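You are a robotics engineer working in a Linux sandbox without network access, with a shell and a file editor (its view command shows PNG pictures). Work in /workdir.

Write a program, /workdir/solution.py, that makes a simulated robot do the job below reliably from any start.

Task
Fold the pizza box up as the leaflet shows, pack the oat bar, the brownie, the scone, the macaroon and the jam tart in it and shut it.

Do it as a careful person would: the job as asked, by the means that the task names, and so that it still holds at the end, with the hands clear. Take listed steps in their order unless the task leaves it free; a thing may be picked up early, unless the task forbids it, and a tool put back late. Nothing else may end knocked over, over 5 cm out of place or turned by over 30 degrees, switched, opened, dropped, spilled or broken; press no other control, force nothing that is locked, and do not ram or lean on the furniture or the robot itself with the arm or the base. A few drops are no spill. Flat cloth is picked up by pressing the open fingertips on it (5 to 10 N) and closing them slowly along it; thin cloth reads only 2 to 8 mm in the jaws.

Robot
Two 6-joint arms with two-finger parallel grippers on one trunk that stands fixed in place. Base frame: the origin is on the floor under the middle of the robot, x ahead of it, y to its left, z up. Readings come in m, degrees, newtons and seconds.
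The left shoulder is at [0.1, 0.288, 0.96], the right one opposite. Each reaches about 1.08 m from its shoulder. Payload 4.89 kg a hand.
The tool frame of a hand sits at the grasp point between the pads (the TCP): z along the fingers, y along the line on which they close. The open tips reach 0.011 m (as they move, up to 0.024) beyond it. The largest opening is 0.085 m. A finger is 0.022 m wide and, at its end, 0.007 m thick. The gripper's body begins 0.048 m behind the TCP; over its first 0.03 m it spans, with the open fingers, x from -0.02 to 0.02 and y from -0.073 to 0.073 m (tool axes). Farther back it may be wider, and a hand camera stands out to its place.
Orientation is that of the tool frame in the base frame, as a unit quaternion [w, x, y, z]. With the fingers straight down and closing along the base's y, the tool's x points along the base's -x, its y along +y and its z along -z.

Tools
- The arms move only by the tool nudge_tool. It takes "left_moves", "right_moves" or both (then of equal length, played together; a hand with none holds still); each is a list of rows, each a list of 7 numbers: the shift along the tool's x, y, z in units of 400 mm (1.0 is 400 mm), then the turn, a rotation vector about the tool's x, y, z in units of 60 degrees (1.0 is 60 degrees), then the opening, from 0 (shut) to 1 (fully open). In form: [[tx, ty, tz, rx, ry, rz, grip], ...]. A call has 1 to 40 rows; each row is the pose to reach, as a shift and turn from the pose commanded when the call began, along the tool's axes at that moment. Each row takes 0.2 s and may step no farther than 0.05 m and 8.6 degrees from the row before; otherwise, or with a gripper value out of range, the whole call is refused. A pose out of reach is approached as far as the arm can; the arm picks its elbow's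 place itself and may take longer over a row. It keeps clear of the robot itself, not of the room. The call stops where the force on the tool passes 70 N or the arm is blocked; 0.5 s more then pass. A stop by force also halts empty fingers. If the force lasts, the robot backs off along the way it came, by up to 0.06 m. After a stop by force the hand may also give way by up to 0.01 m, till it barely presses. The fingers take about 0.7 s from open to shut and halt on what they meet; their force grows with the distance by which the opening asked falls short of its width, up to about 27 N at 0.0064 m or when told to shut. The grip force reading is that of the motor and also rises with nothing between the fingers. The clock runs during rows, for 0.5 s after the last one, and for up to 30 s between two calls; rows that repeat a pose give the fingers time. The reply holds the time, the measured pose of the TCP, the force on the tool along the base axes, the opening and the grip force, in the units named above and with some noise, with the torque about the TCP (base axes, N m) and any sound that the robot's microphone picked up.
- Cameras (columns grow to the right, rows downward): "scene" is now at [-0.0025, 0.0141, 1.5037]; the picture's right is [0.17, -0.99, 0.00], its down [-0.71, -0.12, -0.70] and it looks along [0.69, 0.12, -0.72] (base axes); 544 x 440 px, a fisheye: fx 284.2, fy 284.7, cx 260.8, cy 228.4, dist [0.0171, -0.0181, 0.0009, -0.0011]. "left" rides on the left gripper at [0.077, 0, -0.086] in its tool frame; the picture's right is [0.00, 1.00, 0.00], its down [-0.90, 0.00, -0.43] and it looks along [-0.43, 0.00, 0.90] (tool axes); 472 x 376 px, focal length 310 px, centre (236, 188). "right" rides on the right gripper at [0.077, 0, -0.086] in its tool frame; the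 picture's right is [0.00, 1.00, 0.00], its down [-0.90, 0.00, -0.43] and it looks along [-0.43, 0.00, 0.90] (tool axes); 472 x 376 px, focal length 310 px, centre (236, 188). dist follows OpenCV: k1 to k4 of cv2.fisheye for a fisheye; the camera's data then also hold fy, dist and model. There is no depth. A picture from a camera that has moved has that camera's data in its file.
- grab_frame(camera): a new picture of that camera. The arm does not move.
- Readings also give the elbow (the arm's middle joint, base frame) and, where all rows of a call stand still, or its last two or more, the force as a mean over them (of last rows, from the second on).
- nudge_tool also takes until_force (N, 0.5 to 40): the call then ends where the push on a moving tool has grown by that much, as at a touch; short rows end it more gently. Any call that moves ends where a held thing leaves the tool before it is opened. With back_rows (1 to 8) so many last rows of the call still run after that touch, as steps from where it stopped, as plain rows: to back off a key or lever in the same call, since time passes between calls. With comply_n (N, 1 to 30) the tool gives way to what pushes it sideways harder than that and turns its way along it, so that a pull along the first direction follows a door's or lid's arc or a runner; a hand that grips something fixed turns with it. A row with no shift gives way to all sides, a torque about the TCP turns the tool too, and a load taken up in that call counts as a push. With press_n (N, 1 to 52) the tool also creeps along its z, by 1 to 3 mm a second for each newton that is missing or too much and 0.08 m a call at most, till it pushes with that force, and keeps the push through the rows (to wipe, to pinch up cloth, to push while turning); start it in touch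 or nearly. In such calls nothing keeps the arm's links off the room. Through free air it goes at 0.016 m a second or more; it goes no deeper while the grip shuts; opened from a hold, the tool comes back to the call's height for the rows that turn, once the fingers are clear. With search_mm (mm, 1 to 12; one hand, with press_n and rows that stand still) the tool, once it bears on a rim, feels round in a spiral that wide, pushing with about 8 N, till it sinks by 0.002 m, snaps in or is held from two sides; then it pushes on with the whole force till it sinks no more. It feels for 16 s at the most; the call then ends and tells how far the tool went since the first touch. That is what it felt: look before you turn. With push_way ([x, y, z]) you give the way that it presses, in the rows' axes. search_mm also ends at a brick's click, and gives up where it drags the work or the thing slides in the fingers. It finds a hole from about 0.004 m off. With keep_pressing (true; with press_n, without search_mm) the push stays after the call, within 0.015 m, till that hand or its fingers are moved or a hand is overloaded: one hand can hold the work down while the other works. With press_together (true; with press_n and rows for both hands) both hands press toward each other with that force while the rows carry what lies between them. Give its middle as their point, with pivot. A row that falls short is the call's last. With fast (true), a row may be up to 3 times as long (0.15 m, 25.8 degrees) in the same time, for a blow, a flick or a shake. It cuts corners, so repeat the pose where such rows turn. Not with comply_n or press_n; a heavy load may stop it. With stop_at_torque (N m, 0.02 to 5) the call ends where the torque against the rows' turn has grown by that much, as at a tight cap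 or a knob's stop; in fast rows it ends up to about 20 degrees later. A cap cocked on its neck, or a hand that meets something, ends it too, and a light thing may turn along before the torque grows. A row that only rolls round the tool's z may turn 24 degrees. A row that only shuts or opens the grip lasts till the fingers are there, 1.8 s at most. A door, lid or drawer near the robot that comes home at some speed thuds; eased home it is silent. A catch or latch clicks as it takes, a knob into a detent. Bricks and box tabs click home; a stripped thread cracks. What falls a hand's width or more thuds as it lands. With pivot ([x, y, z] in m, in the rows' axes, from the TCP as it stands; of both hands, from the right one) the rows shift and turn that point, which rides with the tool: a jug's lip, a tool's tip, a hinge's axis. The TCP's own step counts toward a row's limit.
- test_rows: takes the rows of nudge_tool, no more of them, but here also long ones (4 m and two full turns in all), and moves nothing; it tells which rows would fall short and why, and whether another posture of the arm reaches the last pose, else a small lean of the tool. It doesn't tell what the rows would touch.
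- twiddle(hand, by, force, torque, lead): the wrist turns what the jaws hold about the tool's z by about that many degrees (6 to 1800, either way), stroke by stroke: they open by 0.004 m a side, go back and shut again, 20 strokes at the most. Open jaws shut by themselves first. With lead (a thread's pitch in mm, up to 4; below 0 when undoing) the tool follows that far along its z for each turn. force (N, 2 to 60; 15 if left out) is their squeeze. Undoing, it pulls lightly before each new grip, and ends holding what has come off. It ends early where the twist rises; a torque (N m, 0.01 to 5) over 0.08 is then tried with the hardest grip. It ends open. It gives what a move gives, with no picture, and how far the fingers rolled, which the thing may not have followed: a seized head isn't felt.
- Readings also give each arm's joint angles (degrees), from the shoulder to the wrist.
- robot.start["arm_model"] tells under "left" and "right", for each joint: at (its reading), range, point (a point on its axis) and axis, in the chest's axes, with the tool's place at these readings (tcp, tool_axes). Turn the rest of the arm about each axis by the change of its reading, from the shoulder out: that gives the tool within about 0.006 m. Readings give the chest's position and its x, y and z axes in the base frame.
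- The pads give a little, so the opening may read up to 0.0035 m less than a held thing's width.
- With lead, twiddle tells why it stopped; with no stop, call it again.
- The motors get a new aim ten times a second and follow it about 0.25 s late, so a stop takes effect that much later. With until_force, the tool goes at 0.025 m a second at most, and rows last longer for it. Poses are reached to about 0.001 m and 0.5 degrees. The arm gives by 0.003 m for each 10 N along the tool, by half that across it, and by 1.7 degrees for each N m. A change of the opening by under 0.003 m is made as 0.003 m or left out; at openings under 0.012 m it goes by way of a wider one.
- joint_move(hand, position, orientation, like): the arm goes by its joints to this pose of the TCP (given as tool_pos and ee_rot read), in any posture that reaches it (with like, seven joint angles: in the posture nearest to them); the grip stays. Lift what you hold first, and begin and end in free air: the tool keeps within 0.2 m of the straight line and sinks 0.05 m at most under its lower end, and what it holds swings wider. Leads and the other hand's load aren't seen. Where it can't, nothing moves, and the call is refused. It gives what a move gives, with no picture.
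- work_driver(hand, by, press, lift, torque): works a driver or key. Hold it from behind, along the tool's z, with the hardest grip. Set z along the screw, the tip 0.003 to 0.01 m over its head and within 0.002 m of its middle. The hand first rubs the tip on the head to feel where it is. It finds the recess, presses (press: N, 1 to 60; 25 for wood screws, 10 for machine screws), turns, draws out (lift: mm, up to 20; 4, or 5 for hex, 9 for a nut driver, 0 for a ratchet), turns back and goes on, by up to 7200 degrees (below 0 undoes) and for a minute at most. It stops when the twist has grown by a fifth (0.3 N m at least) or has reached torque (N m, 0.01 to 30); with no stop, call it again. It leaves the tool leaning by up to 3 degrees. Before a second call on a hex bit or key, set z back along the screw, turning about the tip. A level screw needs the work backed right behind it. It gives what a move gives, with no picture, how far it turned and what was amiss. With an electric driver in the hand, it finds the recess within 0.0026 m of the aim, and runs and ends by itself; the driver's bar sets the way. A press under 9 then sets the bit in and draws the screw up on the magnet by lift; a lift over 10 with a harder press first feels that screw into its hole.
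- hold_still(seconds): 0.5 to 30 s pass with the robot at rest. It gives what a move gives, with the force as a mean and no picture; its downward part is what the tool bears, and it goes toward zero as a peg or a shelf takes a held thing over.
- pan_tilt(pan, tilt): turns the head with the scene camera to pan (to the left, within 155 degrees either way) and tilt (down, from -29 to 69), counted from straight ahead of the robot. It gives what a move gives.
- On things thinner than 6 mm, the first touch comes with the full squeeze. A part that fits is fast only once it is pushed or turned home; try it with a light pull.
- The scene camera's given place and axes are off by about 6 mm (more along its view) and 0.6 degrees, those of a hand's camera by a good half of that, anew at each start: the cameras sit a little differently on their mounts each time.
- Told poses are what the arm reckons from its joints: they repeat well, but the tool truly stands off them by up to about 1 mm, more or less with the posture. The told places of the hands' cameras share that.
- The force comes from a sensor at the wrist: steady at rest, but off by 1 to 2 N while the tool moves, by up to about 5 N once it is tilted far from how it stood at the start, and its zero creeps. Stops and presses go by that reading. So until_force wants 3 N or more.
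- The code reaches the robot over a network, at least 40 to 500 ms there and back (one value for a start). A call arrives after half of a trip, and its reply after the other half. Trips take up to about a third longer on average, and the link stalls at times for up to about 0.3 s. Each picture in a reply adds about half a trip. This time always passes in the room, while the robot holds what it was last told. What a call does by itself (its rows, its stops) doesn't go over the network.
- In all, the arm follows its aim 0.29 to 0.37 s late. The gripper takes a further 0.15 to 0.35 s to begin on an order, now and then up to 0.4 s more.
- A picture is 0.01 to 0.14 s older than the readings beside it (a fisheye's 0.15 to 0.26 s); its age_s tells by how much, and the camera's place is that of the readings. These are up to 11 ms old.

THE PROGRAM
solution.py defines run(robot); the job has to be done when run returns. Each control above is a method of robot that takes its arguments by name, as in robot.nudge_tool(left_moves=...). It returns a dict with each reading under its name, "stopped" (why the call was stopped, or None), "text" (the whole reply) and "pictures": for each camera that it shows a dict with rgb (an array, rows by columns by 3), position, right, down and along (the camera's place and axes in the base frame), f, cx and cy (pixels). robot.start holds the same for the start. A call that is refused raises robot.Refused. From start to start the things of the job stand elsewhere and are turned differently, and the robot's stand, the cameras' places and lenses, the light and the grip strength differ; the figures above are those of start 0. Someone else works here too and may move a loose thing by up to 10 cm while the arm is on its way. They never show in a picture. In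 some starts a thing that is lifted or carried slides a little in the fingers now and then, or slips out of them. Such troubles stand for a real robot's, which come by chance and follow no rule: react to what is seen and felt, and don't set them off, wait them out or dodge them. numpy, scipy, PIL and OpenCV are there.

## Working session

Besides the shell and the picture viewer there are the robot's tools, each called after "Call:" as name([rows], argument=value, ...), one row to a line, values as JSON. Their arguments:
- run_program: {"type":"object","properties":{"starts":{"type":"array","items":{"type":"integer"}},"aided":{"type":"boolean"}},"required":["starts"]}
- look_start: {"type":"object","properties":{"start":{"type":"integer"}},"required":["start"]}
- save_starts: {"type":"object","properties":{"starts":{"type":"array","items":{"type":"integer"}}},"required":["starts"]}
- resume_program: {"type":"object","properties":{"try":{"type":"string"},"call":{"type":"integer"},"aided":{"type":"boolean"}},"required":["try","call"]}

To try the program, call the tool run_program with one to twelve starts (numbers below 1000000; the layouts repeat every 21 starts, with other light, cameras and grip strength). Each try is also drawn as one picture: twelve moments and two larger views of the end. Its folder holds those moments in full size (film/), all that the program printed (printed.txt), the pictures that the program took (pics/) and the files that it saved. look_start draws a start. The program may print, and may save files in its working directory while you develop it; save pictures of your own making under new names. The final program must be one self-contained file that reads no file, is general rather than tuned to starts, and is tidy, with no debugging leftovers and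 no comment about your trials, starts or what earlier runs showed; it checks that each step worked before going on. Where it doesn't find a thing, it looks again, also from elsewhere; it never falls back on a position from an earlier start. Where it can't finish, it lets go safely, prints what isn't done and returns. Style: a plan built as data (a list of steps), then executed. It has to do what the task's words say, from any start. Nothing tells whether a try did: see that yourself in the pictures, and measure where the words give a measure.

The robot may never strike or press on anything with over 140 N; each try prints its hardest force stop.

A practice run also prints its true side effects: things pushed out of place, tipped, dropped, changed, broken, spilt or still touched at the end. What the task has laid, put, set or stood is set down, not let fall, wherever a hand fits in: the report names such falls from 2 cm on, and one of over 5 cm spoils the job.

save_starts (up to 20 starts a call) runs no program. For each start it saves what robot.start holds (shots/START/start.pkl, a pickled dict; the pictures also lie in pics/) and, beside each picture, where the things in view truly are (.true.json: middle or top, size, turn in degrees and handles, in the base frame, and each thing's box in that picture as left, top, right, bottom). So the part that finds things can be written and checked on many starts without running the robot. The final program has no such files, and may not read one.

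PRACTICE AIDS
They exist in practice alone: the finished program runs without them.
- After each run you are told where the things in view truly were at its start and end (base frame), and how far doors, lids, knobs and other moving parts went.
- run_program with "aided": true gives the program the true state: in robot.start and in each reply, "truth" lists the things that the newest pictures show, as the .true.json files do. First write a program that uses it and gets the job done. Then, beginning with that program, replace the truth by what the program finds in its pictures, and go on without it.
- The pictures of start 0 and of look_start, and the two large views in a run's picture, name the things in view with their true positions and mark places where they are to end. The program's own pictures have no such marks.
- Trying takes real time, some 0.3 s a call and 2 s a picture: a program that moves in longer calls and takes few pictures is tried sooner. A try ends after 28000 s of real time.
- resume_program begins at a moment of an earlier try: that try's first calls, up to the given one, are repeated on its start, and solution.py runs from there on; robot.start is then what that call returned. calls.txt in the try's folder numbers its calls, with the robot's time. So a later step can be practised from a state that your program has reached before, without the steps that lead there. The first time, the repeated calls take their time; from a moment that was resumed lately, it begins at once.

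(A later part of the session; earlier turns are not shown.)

```bash
cd /workdir && cat src/a_core.py src/b_model.py
```

```text
"""Fold a pizza box from its blank, pack five pastries in it and shut it.

PLAN, at the end, lists the steps; run carries them out. The carton is tracked with a model of its panels that is
fitted to the pictures. Each stroke is chosen from many ways of doing it, by the room that it leaves the arms, and
is checked by force, grip width, sound or sight. After a failed step the robot backs out, looks and tries again.
"""
import contextlib
import functools
import itertools
import math
from typing import NamedTuple

import cv2
import numpy as np
from scipy.ndimage import uniform_filter1d
from scipy.spatial.transform import Rotation

X, Y, Z = np.eye(3)
HANDS = ("left", "right")
OTHER = {"left": "right", "right": "left"}
TABLE_HEIGHT = 0.74     # of a usual table; the first guess for looking and feeling
TABLE_LENGTH = 1.18     # of a usual table; how far it is taken to go on where an arm hides its end


class Failed(Exception):
    """A step did not do what it should."""


class Blocked(Failed):
    """An arm met something, or would have."""


class NoWay(Failed):
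    """No route was found that keeps clear of everything."""


class OutOfReach(Failed):
    """No way was found to do a stroke."""


class Slipped(Failed):
    """What was carried has left the fingers."""


# ---------------------------------------------------------------- geometry

def unit(v):
    v = np.asarray(v, float)
    return v / math.sqrt(v @ v)


def cross(a, b):
    return np.array([a[1] * b[2] - a[2] * b[1], a[2] * b[0] - a[0] * b[2], a[0] * b[1] - a[1] * b[0]])


def level(v):
    return unit([v[0], v[1], 0.0])


def turn(axis, degrees):
    return cv2.Rodrigues(unit(axis) * math.radians(degrees))[0]


def swing(u, w, degrees):
    """The pair u, w turned so that u goes toward w."""
    c, s = math.cos(math.radians(degrees)), math.sin(math.radians(degrees))
    return u * c + w * s, w * c - u * s


def axes(z, x):
    """Tool axes with the fingers along z and the camera as near to the side x as can be."""
    z = unit(z)
    x = unit(x - z * (x @ z))
    return np.stack([x, cross(z, x), z], 1)


def leaning(toward, degrees):
    """Direction of the fingers when the wrist leans from the upright toward a side."""
    return -swing(Z, toward, degrees)[0]


def degrees_between(A, B):
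    return math.degrees(Rotation.from_matrix(A.T @ B).magnitude())


class Pose(NamedTuple):
    p: np.ndarray
    R: np.ndarray
    grip: float = 0.0

    def shifted(self, by):
        return Pose(self.p + by, self.R, self.grip)

    def opened(self, grip):
        return Pose(self.p, self.R, grip)


class Block(NamedTuple):
    centre: np.ndarray
    R: np.ndarray
    half: np.ndarray
    rounding: float = 0.0


# ---------------------------------------------------------------- the arms' shape

SHOULDER = {"left": np.array([0.06, 0.42, 0.96]), "right": np.array([0.06, -0.42, 0.96])}
MIRROR = {"left": -1.0, "right": 1.0}
UPPER_ARM, FOREARM, STROKE = 0.425, 0.392, 0.085
ROLL_LIMIT = 168
FINGER_BALLS = 8


def tip_depth(grip):
    return 0.024 - 0.013 * grip ** 2.6


def tip_corners(R, grip=0.0):
    """Corners of the fingertips, seen from the TCP."""
    inner = STROKE / 2 * grip
    ys = (-inner - 0.007, -inner, inner, inner + 0.007)
    return np.array([[x, y, tip_depth(grip)] for x in (-0.011, 0.011) for y in ys]) @ R.T


def tip_reach(R, way, grip=0.0):
    return float((tip_corners(R, grip) @ way).max())


def arm_joints(hand, p, z):
    """Places of the arm's joints and the wrist's axis for a tool at p along z; None if out of reach."""
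    s = MIRROR[hand]
    flange = p - 0.242 * z
    out = flange - SHOULDER[hand]
    spread = math.hypot(out[0], out[1])
    if spread < 0.22:
        return None
    ahead, side = swing(X, Y, math.degrees(math.atan2(out[1], out[0]) - s * math.asin(0.134 / spread)))
    axis = cross(z, side)
    if axis @ axis < 0.1:
        return None
    axis = unit(axis)
    wrist = flange - 0.1 * axis
    forearm_end = wrist - s * 0.127 * side
    far, high = (forearm_end - SHOULDER[hand]) @ ahead, forearm_end[2] - SHOULDER[hand][2]
    bend = (far * far + high * high - UPPER_ARM ** 2 - FOREARM ** 2) / (2 * UPPER_ARM * FOREARM)
    if not -0.925 < bend < 0.965:
        return None
    pitch = math.atan2(far, high) - math.atan2(FOREARM * math.sqrt(1 - bend * bend), UPPER_ARM + FOREARM * bend)
    shoulder = SHOULDER[hand] + s * 0.138 * side
    elbow = shoulder + UPPER_ARM * (math.sin(pitch) * ahead + math.cos(pitch) * Z)
    return np.array([shoulder, elbow, elbow - s * 0.131 * side, forearm_end, wrist, flange]), axis


def roll_of(hand, pose):
    """Angle of the last joint; None if the pose is out of reach."""
    arm = arm_joints(hand, pose.p, pose.R[:, 2])
    if arm is None:
        return None
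    x, z = pose.R[:, 0], pose.R[:, 2]
    return math.degrees(math.atan2(x @ cross(arm[1], z), -x @ arm[1]))


def rolled_pose(hand, p, z, roll, grip):
    arm = arm_joints(hand, p, z)
    return arm and Pose(p, axes(z, swing(-arm[1], cross(arm[1], z), roll)[0]), grip)


def hand_balls(grip):
    """Balls (x, y, z, radius) that cover the gripper, in tool axes; the fingers' ends come first."""
    w, t = STROKE / 2 * grip, tip_depth(grip)
    fingers, links = [], []
    for s in (-1, 1):
        knuckle = np.array([0, s * (w + 0.017), t - 0.051])
        crank = np.array([0, s * (0.055 + 0.007 * grip), -0.064 - 0.024 * grip])
        fingers += [(x, s * (w + 0.0035), t - 0.004, 0.005) for x in (-0.007, 0.007)]
        fingers += [(0, s * (w + 0.005), t - 0.016, 0.011), (0, s * (w + 0.008), t - 0.033, 0.012)]
        links += [(*knuckle, 0.018), (*((knuckle + crank) / 2 + s * 0.004 * Y), 0.016), (*crank, 0.014),
                  (0, s * 0.022, -0.083, 0.026)]
    body = [(0, 0, -0.068, 0.028), (0.077, 0, -0.086, 0.021), (0.052, 0, -0.1, 0.013), (-0.042, 0, -0.088, 0.025)]
    body += [(0, 0, z, 0.041) for z in (-0.115, -0.15, -0.185, -0.22)]
    return np.array(fingers + links + body)


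def link_balls():
    """Each ball of the arm as a mix of its joints' places, and the balls' radii."""
    mix, radii, joint = [], [], np.eye(6)
    for k, (count, radius) in enumerate(((7, 0.06), (2, 0.062), (9, 0.045), (4, 0.045), (3, 0.045))):
        mix += [joint[k] * (1 - t) + joint[k + 1] * t for t in np.linspace(0, 1, count)]
        radii += [radius] * count
    caps = [1.2 * joint[4] - 0.2 * joint[5], 1.12 * joint[3] - 0.12 * joint[4]]
    return np.array(mix + caps), np.array(radii + [0.043, 0.045])


LINK_MIX, LINK_RADII = link_balls()


def balls(hand, pose):
    """Balls that cover the gripper and the arm; None if the pose is out of reach."""
    arm = arm_joints(hand, pose.p, pose.R[:, 2])
    if arm is None:
        return None
    gripper = hand_balls(pose.grip)
    gripper[:, :3] = pose.p + gripper[:, :3] @ pose.R.T
    return np.vstack([gripper, np.c_[LINK_MIX @ arm[0], LINK_RADII]])


def ball_gap(A, B):
    square = (A[:, :3] ** 2).sum(1)[:, None] + (B[:, :3] ** 2).sum(1) - 2 * A[:, :3] @ B[:, :3].T
    a, b = (radii + 0.004 * (radii > 0.042) for radii in (A[:, 3], B[:, 3]))
    return float((np.sqrt(np.maximum(square, 0)) - a[:, None] - b).min())


def block_gap(A, blocks):
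    if not blocks:
        return 1.0
    centre, R, half, rounding = (np.array(part) for part in zip(*blocks))
    out = np.abs((A[None, :, :3] - centre[:, None]) @ R) - half[:, None]
    distance = np.linalg.norm(np.maximum(out, 0), axis=2) + np.minimum(out.max(2), 0)
    return float((distance - rounding[:, None] - A[:, 3]).min())


# ---------------------------------------------------------------- driving the robot

class Rig:
    """Turns poses in the base frame into the robot's relative rows and keeps the last readings."""

    def __init__(self, robot):
        self.robot = robot
        self.reading = robot.start
        self.offset = {hand: np.zeros(3) for hand in HANDS}
        self.aim = {hand: self.measured(hand, min(1.0, self.width(hand) / STROKE)) for hand in HANDS}
        self.trail = {hand: [] for hand in HANDS}
        self.clicks = 0

    def measured(self, hand, grip=0.0):
        w, x, y, z = self.reading[hand + "_ee_rot"]
        return Pose(self.place(hand), Rotation.from_quat([x, y, z, w]).as_matrix(), grip)

    def place(self, hand):
        return np.array(self.reading[hand + "_tool_pos"], float) + self.offset[hand]

    def correct(self, hand, offset):
        """Note by how much a tool stands off the place that its arm tells."""
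        self.aim[hand] = self.aim[hand].shifted(offset - self.offset[hand])
        self.offset[hand] = offset

    def force(self, hand):
        return np.array(self.reading[hand + "_force"], float)

    def width(self, hand):
        return self.reading[hand + "_gripper_width"]

    def tip_height(self, hand):
        now = self.measured(hand)
        return now.p[2] - tip_reach(now.R, -Z, self.aim[hand].grip)

    def settle(self, hand):
        """In free air: take over the measured pose if stops or presses have shifted the commanded one."""
        aim = self.aim[hand]
        now = self.measured(hand, aim.grip)
        if np.linalg.norm(now.p - aim.p) > 0.0012 or degrees_between(now.R, aim.R) > 0.7:
            self.aim[hand] = now

    def take(self, reply):
        self.reading = reply
        self.clicks += sum(line.count("click") for line in reply["text"].splitlines() if line.startswith("heard"))

    def rows(self, hand, poses):
        origin = self.aim[hand]
        return [[*(origin.R.T @ (p - origin.p) / 0.4).tolist(),
                 *(Rotation.from_matrix(origin.R.T @ R).as_rotvec(degrees=True) / 60).tolist(), float(grip)]
                for p, R, grip in poses]

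    def move_both(self, ways):
        """Take both hands, in step, through poses that lie close together."""
        self.take(self.robot.nudge_tool(**{hand + "_moves": self.rows(hand, poses) for hand, poses in ways.items()}))
        for hand, poses in ways.items():
            self.aim[hand] = self.measured(hand, poses[-1].grip) if self.reading["stopped"] else poses[-1]
            self.trail[hand] += poses
        if self.reading["stopped"]:
            raise Failed(f"the hands were stopped: {self.reading['stopped']}")

    def move(self, hand, poses, step=0.04, dwell=0, check=None, **options):
        """Go through the poses in straight lines. Returns whether a touch that was asked for ended it.
        With check, the grip stays as it is, and check is called whenever the load seems to have left it."""
        rows, last = [], self.aim[hand]
        for pose in poses:
            twist = Rotation.from_matrix(last.R.T @ pose.R).as_rotvec()
            count = max(1, math.ceil(np.linalg.norm(pose.p - last.p) / step - 1e-6),
                        math.ceil(math.degrees(np.linalg.norm(twist)) / 8.2))
            grip = self.aim[hand].grip if check else pose.grip
            rows += [Pose(last.p + (pose.p - last.p) * t, last.R @ cv2.Rodrigues(twist * t)[0], grip)
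                     for t in np.arange(1, count + 1) / count]
            last = pose
        rows += rows[-1:] * dwell
        for first in range(0, len(rows), 40):
            part = rows[first:first + 40]
            self.take(self.robot.nudge_tool(**{hand + "_moves": self.rows(hand, part)}, **options))
            why = self.reading["stopped"] or ("out of reach" in self.reading["text"] and "out of reach")
            if not why:
                self.aim[hand] = part[-1]
                self.trail[hand] += part
                continue
            reached = min(range(len(part)), key=lambda k: np.linalg.norm(part[k].p - self.place(hand)))
            self.aim[hand] = now = self.measured(hand, part[reached].grip)
            self.trail[hand] += part[:reached]
            if "left the tool" in why:
                if check:
                    check()
                return self.move(hand, rows[first + reached:], step, check=check, **options)
            if "limit" in why:
                self.aim[OTHER[hand]] = self.measured(OTHER[hand], self.aim[OTHER[hand]].grip)
            if "blocked" in why or "reach" in why:
                raise Blocked(f"the {hand} hand was stopped: {why}")
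            if "until_force" in options and "limit" not in why:
                self.aim[hand] = Pose(now.p, part[-1].R, now.grip)
                return True
            raise Failed(f"the {hand} hand was stopped: {why}")
        return False

    def shift(self, hand, by, **options):
        return self.move(hand, [self.aim[hand].shifted(by)], **options)

    def grip(self, hand, opening, **options):
        self.move(hand, [self.aim[hand].opened(opening)], **options)

    def feels_load(self, hand):
        """Whether the fingers press on something."""
        for _ in range(3):
            self.wait(0.5)
            say("grip force", self.reading[hand + "_finger_force"])
            if self.reading[hand + "_finger_force"] > 0.6:
                return True
        return False

    def press(self, hand, newtons, aside=0.0, **options):
        push_way = (self.aim[hand].R.T @ -Z).tolist()
        self.move(hand, [self.aim[hand].shifted(aside)] * 8, press_n=newtons, push_way=push_way, **options)

    def wait(self, seconds):
        self.take(self.robot.hold_still(seconds=seconds))

    def picture(self, camera):
        """A picture taken once arm and head have come to rest."""
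        self.wait(0.6)
        return self.robot.grab_frame(camera=camera)["pictures"][camera]

    def back_out(self, hand, height):
        """Go back along the way the hand came until it is at this height."""
        if self.aim[hand].p[2] < height:
            way = list(itertools.takewhile(lambda pose: pose.p[2] < height, reversed(self.trail[hand])))
            self.move(hand, way[:120], step=0.02)
            self.shift(hand, max(height - self.aim[hand].p[2], 0) * Z, step=0.02)

# ---------------------------------------------------------------- the carton

CARD = 0.003
KEEPS = 0.59     # the share of a fold that stays once the card has sprung back


class Panel(NamedTuple):
    parent: str
    crease: tuple      # middle of the crease on the flat blank
    outward: tuple
    outline: tuple     # corners as (along the crease, away from it)

    @property
    def length(self):
        return max(out for _, out in self.outline)


def both_ends(*half):
    return tuple(half) + tuple((-along, out) for along, out in reversed(half))


def carton_panels():
    """The blank: x leads away from the robot, y toward the front wall. Along a crease is outward turned left."""
    panels = {
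        "base": Panel("", (0, -0.0965), (0, 1), both_ends((0.0915, 0), (0.0915, 0.193))),
        "front wall": Panel("base", (0, 0.0965), (0, 1), both_ends((0.0925, 0), (0.0925, 0.05))),
        "wall top": Panel("front wall", (0, 0.1465), (0, 1), both_ends((0.088, 0), (0.088, 0.007))),
        "inner wall": Panel("wall top", (0, 0.1535), (0, 1), both_ends((0.088, 0), (0.085, 0.047))),
        "back wall": Panel("", (0, -0.0965), (0, -1), both_ends((0.0925, 0), (0.0925, 0.05))),
        "lid": Panel("back wall", (0, -0.1465), (0, -1), both_ends((0.087, 0), (0.087, 0.183))),
        "flap": Panel("lid", (0, -0.3295), (0, -1), both_ends((0.081, 0), (0.069, 0.041))),
    }
    wing = ((-0.084, 0), (-0.0685, 0.0413), (0.038, 0.0413), (0.066, 0.027), (0.079, 0.014), (0.085, 0))
    for name, s in (("near", -1), ("far", 1)):
        side = f"{name} side"
        panels[side] = Panel("base", (s * 0.0915, 0), (s, 0), both_ends((0.093, 0), (0.093, 0.05)))
        panels[f"{name} wing"] = Panel("lid", (s * 0.087, -0.238), (s, 0), tuple((s * a, b) for a, b in wing))
        for end, e, length in (("front", 1, 0.059), ("back", -1, 0.058)):
            ear = ((-0.0225, 0), (-0.0225, length), (0.0125, length), (0.0225, length - 0.019), (0.0225, 0))
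            panels[f"{name} {end} ear"] = Panel(side, (s * 0.117, e * 0.093), (0, e),
                                                tuple((-s * e * a, b) for a, b in ear))
    return panels


PANELS = carton_panels()


class Carton:
    """Where the carton lies and how far each crease is folded."""

    def __init__(self, centre, yaw, angles=None):
        self.centre, self.yaw = np.array(centre, float), yaw
        self.angles = {**dict.fromkeys(PANELS, 0.0), **(angles or {})}
        self.x, self.y = swing(X, Y, yaw)
        self.frames = {}

    def at(self, x, y, z=0.0):
        return self.centre + x * self.x + y * self.y + z * Z

    def contains(self, point):
        return max(abs((point - self.centre) @ self.x), abs((point - self.centre) @ self.y)) < 0.092

    def folded(self, angles):
        return Carton(self.centre, self.yaw, {**self.angles, **angles})

    def placed(self, centre, yaw):
        return Carton(centre, yaw, self.angles)

    def frame(self, name):
        """Rotation and shift that take points of the flat blank to where this panel has them."""
        if not name:
            return np.stack([self.x, self.y, Z], 1), self.at(0, 0, CARD / 2)
        if name not in self.frames:
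            panel = PANELS[name]
            R, t = self.frame(panel.parent)
            fold = turn(cross((*panel.outward, 0), Z), self.angles[name])
            pivot = np.array([*panel.crease, 0])
            self.frames[name] = R @ fold, t + R @ (pivot - fold @ pivot)
        return self.frames[name]

    def crease(self, name, along=0.0):
        """A point on a crease, the way its panel points while unfolded, and the way it folds."""
        panel = PANELS[name]
        R, t = self.frame(panel.parent)
        out, inner = R @ (*panel.outward, 0), R[:, 2]
        return t + R @ (*panel.crease, 0) + along * cross(inner, out), out, inner

    def plate(self, name):
        """The middle of a panel's crease and its axes: along the crease, away from it, to its inner face."""
        point, out, inner = self.crease(name)
        away, face = swing(out, inner, self.angles[name])
        return point, cross(inner, out), away, face

    def corners(self, name):
        point, along, away, _ = self.plate(name)
        return point + np.array(PANELS[name].outline) @ [along, away]

    def blocks(self, without=()):
        """The panels that stand off the table."""
        found = []
        for name, panel in PANELS.items():
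            point, along, away, face = self.plate(name)
            middle = point + away * panel.length / 2
            if name not in without and middle[2] > self.centre[2] + CARD:
                half = (max(abs(a) for a, _ in panel.outline), panel.length / 2, CARD / 2)
                found.append(Block(middle, np.stack([along, away, face], 1), np.array(half)))
        return found


def either(name, *angles):
    return [{name: angle} for angle in angles]


def with_children(name):
    return [name] + [n for child, panel in PANELS.items() if panel.parent == name for n in with_children(child)]
```

```bash
cd /workdir && cat src/c_motion.py
```

```text
# ---------------------------------------------------------------- keeping clear

ROOMY = 0.02
CLEAR = 0.1                                   # height over the table at which a hand is free to travel
HIGH = 1.24                                   # height at which a hand hides nothing from the head
TRUNK = Block(np.array([-0.13, 0, 0.3]), np.eye(3), np.array([0.3, 0.55, 0.5]))
CAMERA_PLACE = np.array([0.077, 0, -0.086])
CAMERA_AXES = np.stack([Y, unit([-0.9, 0, -0.43]), unit([-0.43, 0, 0.9])], 1)


class Option(NamedTuple):
    """One way to do a stroke: the hand, the choices made, their cost and the poses that the hand passes."""
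    hand: str
    choice: tuple
    cost: float
    poses: list


def sweep(hand, poses):
    """The arm's balls at each pose; None if one is out of reach or the wrist would pass its limit."""
    rolls = []
    for pose in poses:
        rolls.append(roll_of(hand, pose))
        if rolls[-1] is None:
            return None
    if np.abs(np.unwrap(rolls, period=360)).max() > ROLL_LIMIT:
        return None
    return [balls(hand, pose) for pose in poses]


class Cell:
    """The robot together with what it knows of the table and the things on it."""

    def __init__(self, robot):
        self.rig = Rig(robot)
        self.mounts = {camera: np.zeros(8) for camera in (*HANDS, "scene")}
        self.whites = {camera: [] for camera in self.mounts}
        self.table = None
        self.fixtures = {}         # blocks that must not be touched
        self.carton = None
        self.fresh = False         # whether the carton has been held, and left alone, since it was last seen
        self.holder = None         # the hand that presses the carton down
        self.berth = None          # how the carton was last slid, and where it then lay
        self.springs = []          # angles that its panels may spring to if the work on them is broken off
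        self.unsure = []           # those that they may have sprung to by now
        self.pastries = {}         # where each pastry was last seen
        self.packed = {}           # place and turn in the box of those that are in it
        self.vacated = []          # the places from which those were taken
        self.fallen = {}           # where those that have slipped out of the fingers did so
        self.doubt = 0.0           # how much chance weighs in a choice, so that another attempt goes another way
        self.chance = np.random.default_rng(0)

    @property
    def top(self):
        return self.table.corner[2]

    def carton_blocks(self):
        """The carton's panels as they should stand, and as they may have sprung wherever no hand is."""
        arms = np.vstack([self.body(hand) for hand in HANDS])
        sprung = [block for angles in self.unsure for block in self.carton.folded(angles).blocks()]
        return self.carton.blocks() + [block for block in sprung if block_gap(arms, [block]) > 0.005]

    def room_gap(self, body, blocks=(), without=()):
        top = self.table.block((0, 0, -0.1), (self.table.depth, self.table.length, 0))
        fixtures = [block for name, block in self.fixtures.items() if name not in without]
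        return min(block_gap(body[FINGER_BALLS:], [top]), block_gap(body, [*fixtures, *blocks]))

    def widen(self):
        """Keep farther from the walls and the trunk from now on."""
        for name, block in self.fixtures.items():
            if name not in ("board", "leaflet"):
                self.fixtures[name] = block._replace(rounding=min(block.rounding + 0.008, 0.024))

    def body(self, hand, raised=0.0):
        pose = self.rig.aim[hand].shifted(raised * Z)
        for back in np.arange(0, 0.2, 0.01):
            body = balls(hand, pose.shifted(back * unit(SHOULDER[hand] - pose.p)))
            if body is not None:
                return body
        return hand_balls(pose.grip) * [0, 0, 0, 1] + [*pose.p, 0.1]

    def rising(self, hand):
        """The balls that an arm sweeps as it lets go of the carton."""
        return np.vstack([self.body(hand, raised) for raised in (0, 0.04, 0.08)])

    # Routes

    def blend(self, hand, start, goal, vias):
        """Poses from start to goal by way of (share of the turn, place) points; None if out of reach."""
        rolls = [roll_of(hand, start), roll_of(hand, goal)]
        if rolls[1] is None:
            return None
        if rolls[0] is None:
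            rolls[0] = MIRROR[hand] * self.rig.reading[hand + "_joint angles"][-1]
        tilt = math.degrees(math.acos(np.clip(start.R[:, 2] @ goal.R[:, 2], -1, 1)))
        stops, poses = [(0.0, start.p), *vias, (1.0, goal.p)], []
        for (t0, p0), (t1, p1) in zip(stops, stops[1:]):
            count = math.ceil(max(np.linalg.norm(p1 - p0) / 0.035,
                                  (t1 - t0) * math.hypot(tilt, rolls[1] - rolls[0]) / 7, 1))
            for k in np.arange(1, count + 1) / count:
                t = t0 + (t1 - t0) * k
                poses.append(rolled_pose(hand, p0 + (p1 - p0) * k, unit(start.R[:, 2] * (1 - t) + goal.R[:, 2] * t),
                                         rolls[0] * (1 - t) + rolls[1] * t, goal.grip))
                if poses[-1] is None:
                    return None
        return poses

    def route(self, hand, goal):
        """The shortest way found that keeps clear of everything."""
        start, other, blocks = self.rig.aim[hand], self.body(OTHER[hand]), self.carton_blocks()

        def gap(pose):
            body = balls(hand, pose)
            if body is None:
                return ROOMY
            return min(self.room_gap(body, blocks), ball_gap(body, other), body[:FINGER_BALLS, 2].min() - self.top - 0.02)

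        wanted = min(ROOMY, gap(start) - 0.003, gap(goal) - 0.003)
        home = level(SHOULDER[hand] - (start.p + goal.p) / 2)
        chance, best, best_gap = self.chance, None, -1.0
        for size in (0, *np.linspace(0.03, 0.3, 300)):
            shares = np.sort(chance.choice([0, 0, 0.25, 0.5, 0.75, 1, 1], chance.integers(1, 4) if size else 0))
            vias = [(chance.choice([t, 0.5]) if len(shares) == 1 else t, start.p + (goal.p - start.p) * t
                     + size * (chance.uniform(0, 1) * Z + chance.uniform(-0.1, 1) * home
                               + chance.uniform(-1, 1) * cross(Z, home))) for t in shares]
            poses = self.blend(hand, start, goal, vias)
            if poses is None:
                continue
            least = 1.0
            for k in chance.permutation(len(poses)):
                least = min(least, gap(poses[k]))
                if least < min(best_gap, wanted):
                    break
            if least >= wanted:
                return poses
            if least > best_gap:
                best, best_gap = poses, least
        return best if best_gap > 0.006 else None

    def join(self, hand, goal):
        """Go to a pose while the other hand stays where it is."""
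        self.rig.settle(hand)
        poses = self.route(hand, goal)
        if poses is None:
            raise NoWay(f"there is no free way for the {hand} hand")
        self.rig.move(hand, poses, step=0.045)
        self.rig.settle(hand)

    def travel(self, hand, goal):
        if hand == self.holder:
            self.let_go()
        try:
            self.join(hand, goal)
        except NoWay:
            self.park(OTHER[hand])
            self.join(hand, goal)

    def park(self, hand, avoid=None, height=HIGH):
        """Take a hand back toward its shoulder, clear of the balls to avoid."""
        if hand == self.holder:
            self.let_go()
        self.rig.settle(hand)
        now = self.rig.aim[hand]
        avoid = self.body(OTHER[hand]) if avoid is None else np.vstack([avoid, self.body(OTHER[hand])])
        roll, places = np.clip(roll_of(hand, now) or 0, -120, 120), []
        for bearing in range(-75, 46, 15):
            p = SHOULDER[hand] + 0.38 * swing(X, Y, bearing)[0]
            pose = rolled_pose(hand, np.array([p[0], p[1], height]), -Z, roll, now.grip)
            body = balls(hand, pose)
            places.append((2 * min(self.room_gap(body), 0.05) + min(ball_gap(body, avoid), 0.15)
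                           - 0.0003 * abs(bearing - math.degrees(math.asin(self.table.inward[1]))), pose))
        for _, pose in sorted(places, key=lambda place: -place[0])[:2]:
            poses = self.route(hand, pose)
            if poses:
                self.rig.move(hand, poses, step=0.045)
                return True
        return False

    def make_way(self, hand, swept):
        """Clear the other hand out of the balls that this one will sweep."""
        if self.holder != OTHER[hand] and ball_gap(swept, self.body(OTHER[hand])) < 2 * ROOMY:
            self.park(OTHER[hand], swept, self.top + 0.3)

    def rise(self, hand):
        self.rig.shift(hand, max(self.top + CLEAR + 0.002 - self.rig.aim[hand].p[2], 0) * Z, step=0.03)

    def rank(self, options, blocks, without=()):
        """The options that can be done, best first, each with its score and the balls that it sweeps."""
        ranked = []
        for option in options:
            bodies = sweep(option.hand, option.poses)
            if bodies is not None:
                gap = min(self.room_gap(body, blocks, without) for body in bodies)
                if gap > 0.001:
                    score = min(gap, ROOMY) - option.cost + self.chance.uniform(0, self.doubt)
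                    ranked.append((score, option, np.vstack(bodies)))
        return sorted(ranked, key=lambda entry: -entry[0])

    def options(self, stroke, choices, hands=HANDS):
        """stroke(carton, *choice) gives a cost and poses."""
        made = [(choice, *stroke(self.carton, *choice)) for choice in itertools.product(*choices)]
        return [Option(hand, *entry) for hand in hands for entry in made]

    # Looking

    def view(self, camera):
        view = View(camera, self.rig.picture(camera), np.vstack([self.body(hand) for hand in HANDS]), self.mounts[camera])
        self.whites[camera].append(view.palest())
        view.white = np.median(self.whites[camera], 0)
        return view

    def foresee(self, hand, pose):
        """The view that a hand would have from a pose."""
        right, down, along = (pose.R @ CAMERA_AXES).T
        picture = {**self.rig.robot.start["pictures"][hand], "position": pose.p + pose.R @ CAMERA_PLACE,
                   "right": right, "down": down, "along": along}
        arms = [balls(hand, pose), *([self.body(self.holder)] if self.holder else [])]
        return View(hand, picture, np.vstack(arms), np.zeros(8))

    def viewpoints(self, hands, target, distance, slant=0):
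        """Poses that point a hand's camera at a target, about slant degrees off the vertical; the best first."""
        options = []
        for hand, (lean, veer), roll in itertools.product(
                hands, [(0, 0), *itertools.product((18, 36), (0, -50, 50))], range(0, 360, 30)):
            home = level(SHOULDER[hand] - target)
            R = axes(leaning(turn(Z, veer) @ home, lean), turn(Z, roll) @ home)
            along = R @ CAMERA_AXES[:, 2]
            pose = Pose(target - distance * along - R @ CAMERA_PLACE, R, 1.0)
            cost = 0.0004 * abs(math.degrees(math.acos(-along[2])) - slant) + 0.0001 * lean
            effort = 0.00004 * degrees_between(R, self.rig.aim[hand].R) + 0.01 * np.linalg.norm(pose.p - self.rig.aim[hand].p)
            options.append(Option(hand, (), cost + effort, [pose]))
        return [(score, option, body) for score, option, body in self.rank(options, self.carton_blocks())
                if score + option.cost > 0.012 and (not self.holder or ball_gap(body, self.body(self.holder)) > ROOMY)]

    def telling(self, carton, view, marks):
        """Which marks have bare table behind them and run across the carton, and which run along it."""
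        points, edge, _ = mark_places(carton, marks)
        behind = view.place + (points - view.place) * ((self.top - view.place[2]) / (points[:, 2:] - view.place[2]))
        depth, along, _ = self.table.local(behind).T
        bare = (depth > 0.015) & (along > 0.015) & (along < self.table.length - 0.015)
        for centre, R, half, rounding in self.fixtures.values():
            bare &= (np.abs((behind - centre) @ R)[:, :2] > half[:2] + rounding + 0.008).any(1)
        across, tipped = np.abs(edge @ carton.x) > 0.6, marks_of(marks, ["base"] if carton.angles["base"] else [])
        return bare & across & ~tipped, bare & ~across

    def best_views(self, hands, focus, slant=0, watch=()):
        """Viewpoints sorted by how much of the carton's contour they show, and how plainly the watched angles."""
        rated, bent = [], self.carton.folded({name: self.carton.angles[name] - 10 for other in watch for name in other})
        for score, option, body in self.viewpoints(hands, self.carton.at(*focus), 0.33, slant)[:48 if watch else 24]:
            view = self.foresee(option.hand, option.poses[0])
            marks = contour(self.carton, view)
            across, along = self.telling(self.carton, view, marks)
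            moved = ((contour_pixels(bent, view, marks) - contour_pixels(self.carton, view, marks)) * marks[:, 6:]).sum(1)
            plain = np.minimum(np.abs(moved[across | along]), 8).sum()
            rated.append((score + 0.0008 * min(across.sum(), 40) + 0.0005 * min(along.sum(), 60) + 0.0002 * min(plain, 150),
                          option, body))
        return sorted(rated, key=lambda entry: -entry[0])

    def agrees(self, carton, matches, loose=()):
        """Whether the marks that must show were found, leaving out the panels whose angles are in doubt."""
        for view, marks, hits in matches:
            firm = ~marks_of(marks, loose)
            for expected in self.telling(carton, view, marks):
                if hits[expected & firm].sum() < 0.5 * (expected & firm).sum() - 3:
                    return False
        return True

    def fit(self, view, watch):
        """Fit the carton to a view; watch lists other angles that panels may have. Returns whether it fits."""
        loose = sorted({name for other in watch for name in other})
        play = {name: 3.0 for name, angle in self.carton.angles.items() if angle} | dict.fromkeys(loose, 7.0)
        best = (-1.0, None, None)
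        for angles in [{}, *watch]:
            carton, matches = fit_carton(self.carton.folded(angles), [view], play)
            found = expected = 1
            for _, marks, hits in matches:
                bare = np.logical_or(*self.telling(carton, view, marks))
                found, expected = found + hits[bare].sum(), expected + bare.sum()
            if found / expected > best[0] + 0.04:
                best = (found / expected, carton, matches)
            if best[0] > 0.88:
                break
        _, carton, matches = best
        if not self.agrees(carton, matches, loose):
            return False
        self.carton = self.carton.placed(carton.centre, carton.yaw).folded({name: carton.angles[name] for name in loose})
        return True

    def look(self, hands=HANDS, focus=(0, 0), watch=(), slant=0):
        """Take a hand's camera over the carton and bring the carton's place and the watched angles up to date."""
        tried = []
        for _, option, body in self.best_views([hand for hand in hands if hand != self.holder], focus, slant, watch):
            if any(degrees_between(R, option.poses[0].R) < 40 for R in tried):
                continue
            tried.append(option.poses[0].R)
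            self.make_way(option.hand, body)
            self.travel(option.hand, option.poses[0])
            if self.fit(self.view(option.hand), watch):
                self.fresh = bool(self.holder)
                return
            if len(tried) == 2:
                break
        raise Failed("the carton is not seen where it should be")

    def glance(self, camera):
        """Make sure, from where a camera is, that the carton has not been moved since the last look."""
        view = self.view(camera)
        carton, matches = fit_carton(self.carton, [view], {n: 3.0 for n, angle in self.carton.angles.items() if angle})
        shift = np.linalg.norm(carton.centre - self.carton.centre)
        say("     glance", camera, self.agrees(carton, matches), round(shift, 4))
        if not self.agrees(carton, matches) or shift > (0.012 if camera == "scene" else 0.008):
            raise Failed("the carton has been moved")

    # Sharing the work between the hands

    def alone(self, stroke, choices, blocks=(), without=()):
        """Choose a one-handed stroke, clear the other hand out of its way and go to its first pose."""
        self.let_go()
        ranked = self.rank(self.options(stroke, choices), blocks, without)
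        if not ranked:
            raise OutOfReach("it is out of reach")
        _, option, swept = ranked[0]
        self.make_way(option.hand, swept)
        self.travel(option.hand, option.poses[0])
        return option

    def holds(self, hand, spots):
        """Ways to press the carton down with two fingertips at one of the spots."""
        for k, spot in enumerate(spots):
            point = self.carton.at(*spot, CARD)
            if self.table.local(point)[0] < 0.035:
                continue
            home = level(SHOULDER[hand] - point)
            for veer, lean, flip in itertools.product(range(-80, 81, 20), (12, 25, 35, 43), (1, -1)):
                toward = turn(Z, veer) @ home
                R = axes(leaning(toward, lean), flip * toward)
                p = point - R[:, 2] * tip_depth(0.5)
                p[2] = point[2] + tip_reach(R, -Z, 0.5)
                pose = Pose(p, R, 0.5)
                yield Option(hand, (), 0.001 * k + 0.00005 * abs(lean - 25), [pose.shifted(0.085 * Z), pose])

    def team(self, options, spots, moving, states):
        """Choose a stroke and a hold that keep clear of each other, and of the carton in the states that it passes."""
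        passed = [block for state in states for block in self.carton.folded(state).blocks()]
        strokes = self.rank(options, self.carton.blocks(without=moving))
        best = (-1.0, None, None, None)
        for hand in HANDS:
            own = [stroke for stroke in strokes if stroke[1].hand == hand]
            if not own:
                continue
            holds = self.rank(self.holds(OTHER[hand], spots), passed)
            if self.holder == OTHER[hand] and any(np.linalg.norm(self.carton.at(*spot) - self.held_at()) < 0.025
                                                  for spot in spots):
                body = self.rising(self.holder)
                if block_gap(body, passed) > 0.004:
                    holds.insert(0, (min(block_gap(body, passed), ROOMY) + 0.012, None, body))
            for (score, option, swept), (hold_score, hold, body) in itertools.product(own, holds):
                if score + hold_score + 1.5 * ROOMY > best[0]:
                    gap = ball_gap(swept, body)
                    total = score + hold_score + 1.5 * min(gap, ROOMY)
                    if gap > 0.006 and total > best[0]:
                        best = (total, option, hold, body)
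        if best[1] is None:
            raise OutOfReach("the hands cannot both get at it")
        return best[1:]

    def hold(self, option, body):
        self.let_go()
        self.make_way(option.hand, body)
        self.travel(option.hand, option.poses[0])
        if self.rig.move(option.hand, [option.poses[1].shifted(0.004 * Z)], step=0.005, until_force=8):
            raise Failed("something is under the holding hand")
        self.holder = option.hand
        self.rig.press(self.holder, 40, keep_pressing=True)

    def together(self, stroke, choices, spots, moving, states):
        """Choose as team does, press the carton down, look at it and go to the stroke's first pose."""
        for _ in range(3):
            before = self.carton
            option, hold, body = self.team(self.options(stroke, choices), spots, moving, states)
            if hold:
                self.hold(hold, body)
            elif self.rig.force(self.holder)[2] < 25:
                self.rig.press(self.holder, 40, keep_pressing=True)
            if not self.fresh:
                self.look([option.hand], focus=(0, np.clip(spots[0][1], -0.16, 0)))
            if np.linalg.norm(self.carton.centre - before.centre) < 0.006 and abs(self.carton.yaw - before.yaw) < 2:
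                poses = stroke(self.carton, *option.choice)[1]
                self.travel(option.hand, poses[0])
                if self.holder:
                    self.fresh = False
                    self.springs = [{name: KEEPS * angle for name, angle in state.items()} for state in states]
                    return option.hand, option.choice, poses
        raise Failed("the carton does not stay where it is held")

    def held_at(self):
        pose = self.rig.aim[self.holder]
        return pose.p + pose.R[:, 2] * tip_depth(pose.grip)

    def let_go(self):
        hand, self.holder, self.fresh = self.holder, None, False
        if hand:
            other, swept = OTHER[hand], self.rising(hand)
            if self.rig.aim[other].p[2] > self.top + CLEAR and ball_gap(swept, self.body(other)) < 0.005:
                self.park(other, swept, self.top + 0.3)
            self.rig.shift(hand, 0.035 * Z, step=0.012)
            self.rig.settle(hand)
            self.rise(hand)


# ---------------------------------------------------------------- getting one's bearings

def head_view(cell, point):
    cell.rig.take(cell.rig.robot.pan_tilt(pan=math.degrees(math.atan2(point[1], point[0])), tilt=45))
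    return cell.view("scene")


def clear_view(cell, centre):
    """A head view of a place, after swinging in toward the middle any arm that hides what lies round it."""
    eye, points = head_view(cell, centre).place, grid(centre, X, (0.25, 0.25), 0.05)

    def unhidden(body):
        return in_sight(eye, unit(centre - eye), points, body).mean()

    for hand in HANDS:
        now, other, fixtures = cell.rig.aim[hand], cell.body(OTHER[hand]), list(cell.fixtures.values())
        best = (unhidden(cell.body(hand)) + 0.1, [])
        for bearing in (15, 30):
            p = SHOULDER[hand] + 0.38 * swing(X, Y, MIRROR[hand] * bearing)[0]
            way = cell.blend(hand, now, rolled_pose(hand, np.array([p[0], p[1], HIGH]), -Z, 0, now.grip), [])
            bodies = [balls(hand, pose) for pose in way or ()]
            if bodies and all(min(ball_gap(body, other), block_gap(body, fixtures)) > ROOMY for body in bodies):
                best = max(best, (unhidden(bodies[-1]), way), key=lambda entry: entry[0])
        cell.rig.move(hand, best[1], step=0.045)
    return cell.view("scene")


def measure_room(cell, view):
    """The table, and what stands on it and may stand round it."""
    table = cell.table = find_table(view, cell.carton)
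    length, depth = table.length, table.depth
    cell.fixtures = {
        "trunk": TRUNK,
        "left wall": table.block((-1.5, length + 0.002, -0.7), (1, length + 0.5, 1.2)),
        "right wall": table.block((-1.5, -0.5, -0.7), (1, -0.09, 1.2)),
        "right post": table.block((-0.05, -0.5, -0.7), (1, 0, 1.2)),
        "back wall": table.block((depth, -0.5, -0.7), (1, length + 0.5, 1.2)),
        "leaflet": find_leaflet(view, cell.carton, table),
        "board": find_board(view, cell.carton, table),
    }


def feel_table(cell):
    """The table's height, from a touch on the carton's base."""
    def stroke(carton, veer, lean, flip):
        toward = turn(Z, veer) @ -carton.x
        R = axes(leaning(toward, lean), flip * toward)
        pose = Pose(carton.at(0, 0, CARD) + Z * tip_reach(R, -Z), R)
        return 0.0004 * lean, [pose.shifted(0.08 * Z), pose.shifted(0.012 * Z)]

    hand, _, _, poses = cell.alone(stroke, [(0, -60, 60), (0, 15, 30), (1, -1)])
    cell.rig.move(hand, poses[1:], step=0.02)
    if not cell.rig.shift(hand, -0.024 * Z, step=0.001, until_force=4):
        raise Failed("the table was not felt")
    height = cell.rig.tip_height(hand) - CARD
    cell.rise(hand)
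    return height


def survey(cell):
    """Find the blank and the room with the head, then the blank's exact place and the cameras' with both hands."""
    for hand in HANDS:
        if cell.fixtures:
            cell.park(hand)
        else:
            cell.rig.shift(hand, (HIGH - cell.rig.aim[hand].p[2]) * Z)
    found = []
    for pan in (-15, 25, -55, 60):
        ahead = Carton(0.7 * swing(X, Y, pan)[0] + TABLE_HEIGHT * Z, 0)
        found.append(search_carton(head_view(cell, ahead.centre), ahead, 0.45, np.arange(-180, 180, 5)))
        if found[-1][0] > 0.09:
            break
    guess = max(found, key=lambda entry: entry[0])[1]
    views = [clear_view(cell, guess.centre)]
    score, guess = search_carton(views[0], guess, 0.25, np.arange(-180, 180, 5))
    if score < 0.06:
        raise Failed("the blank was not found")
    cell.carton = fit_carton(guess, views, {})[0]
    measure_room(cell, views[0])
    for hand in sorted(HANDS, key=lambda hand: np.linalg.norm(SHOULDER[hand] - cell.carton.centre)):
        choices, taken = cell.best_views([hand], (0, -0.02), slant=15), []
        for _ in range(min(3, len(choices))):
            _, option, body = max(choices, key=lambda entry: entry[0] + 0.0005 * min(
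                [degrees_between(R, entry[1].poses[0].R) for R in taken] + [130]))
            taken.append(option.poses[0].R)
            cell.make_way(hand, body)
            cell.travel(hand, option.poses[0])
            views.append(cell.view(hand))
    cell.carton, matches = fit_carton(cell.carton, views, {}, cell.mounts, height_play=0.01)
    measure_room(cell, views[0])
    if not cell.agrees(cell.carton, matches[1:]):
        raise Failed("the views of the blank do not agree")
    centre = np.array([*cell.carton.centre[:2], feel_table(cell)])
    cell.carton = fit_carton(cell.carton.placed(centre, cell.carton.yaw), views, {}, cell.mounts)[0]
    measure_room(cell, views[0])
    for hand in HANDS:
        cell.rig.correct(hand, np.array([*cell.mounts[hand][6:], 0]))


def find_again(cell):
    """Lift both hands out of the head's view, search for the carton and look at it closely."""
    for hand in HANDS:
        cell.park(hand)
    view = clear_view(cell, cell.carton.centre)
    score, guess = max((search_carton(view, cell.carton.folded(angles), 0.16, np.arange(-40, 41, 4))
                        for angles in [{}, *cell.unsure]), key=lambda entry: entry[0])
    note("again", round(score, 3), guess.centre - cell.carton.centre, guess.yaw - cell.carton.yaw)
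    if score > 0.05:
        cell.carton = guess.placed(fit_carton(guess, [view], {})[0].centre, guess.yaw)
    cell.look(watch=cell.unsure)
    cell.unsure = []
```

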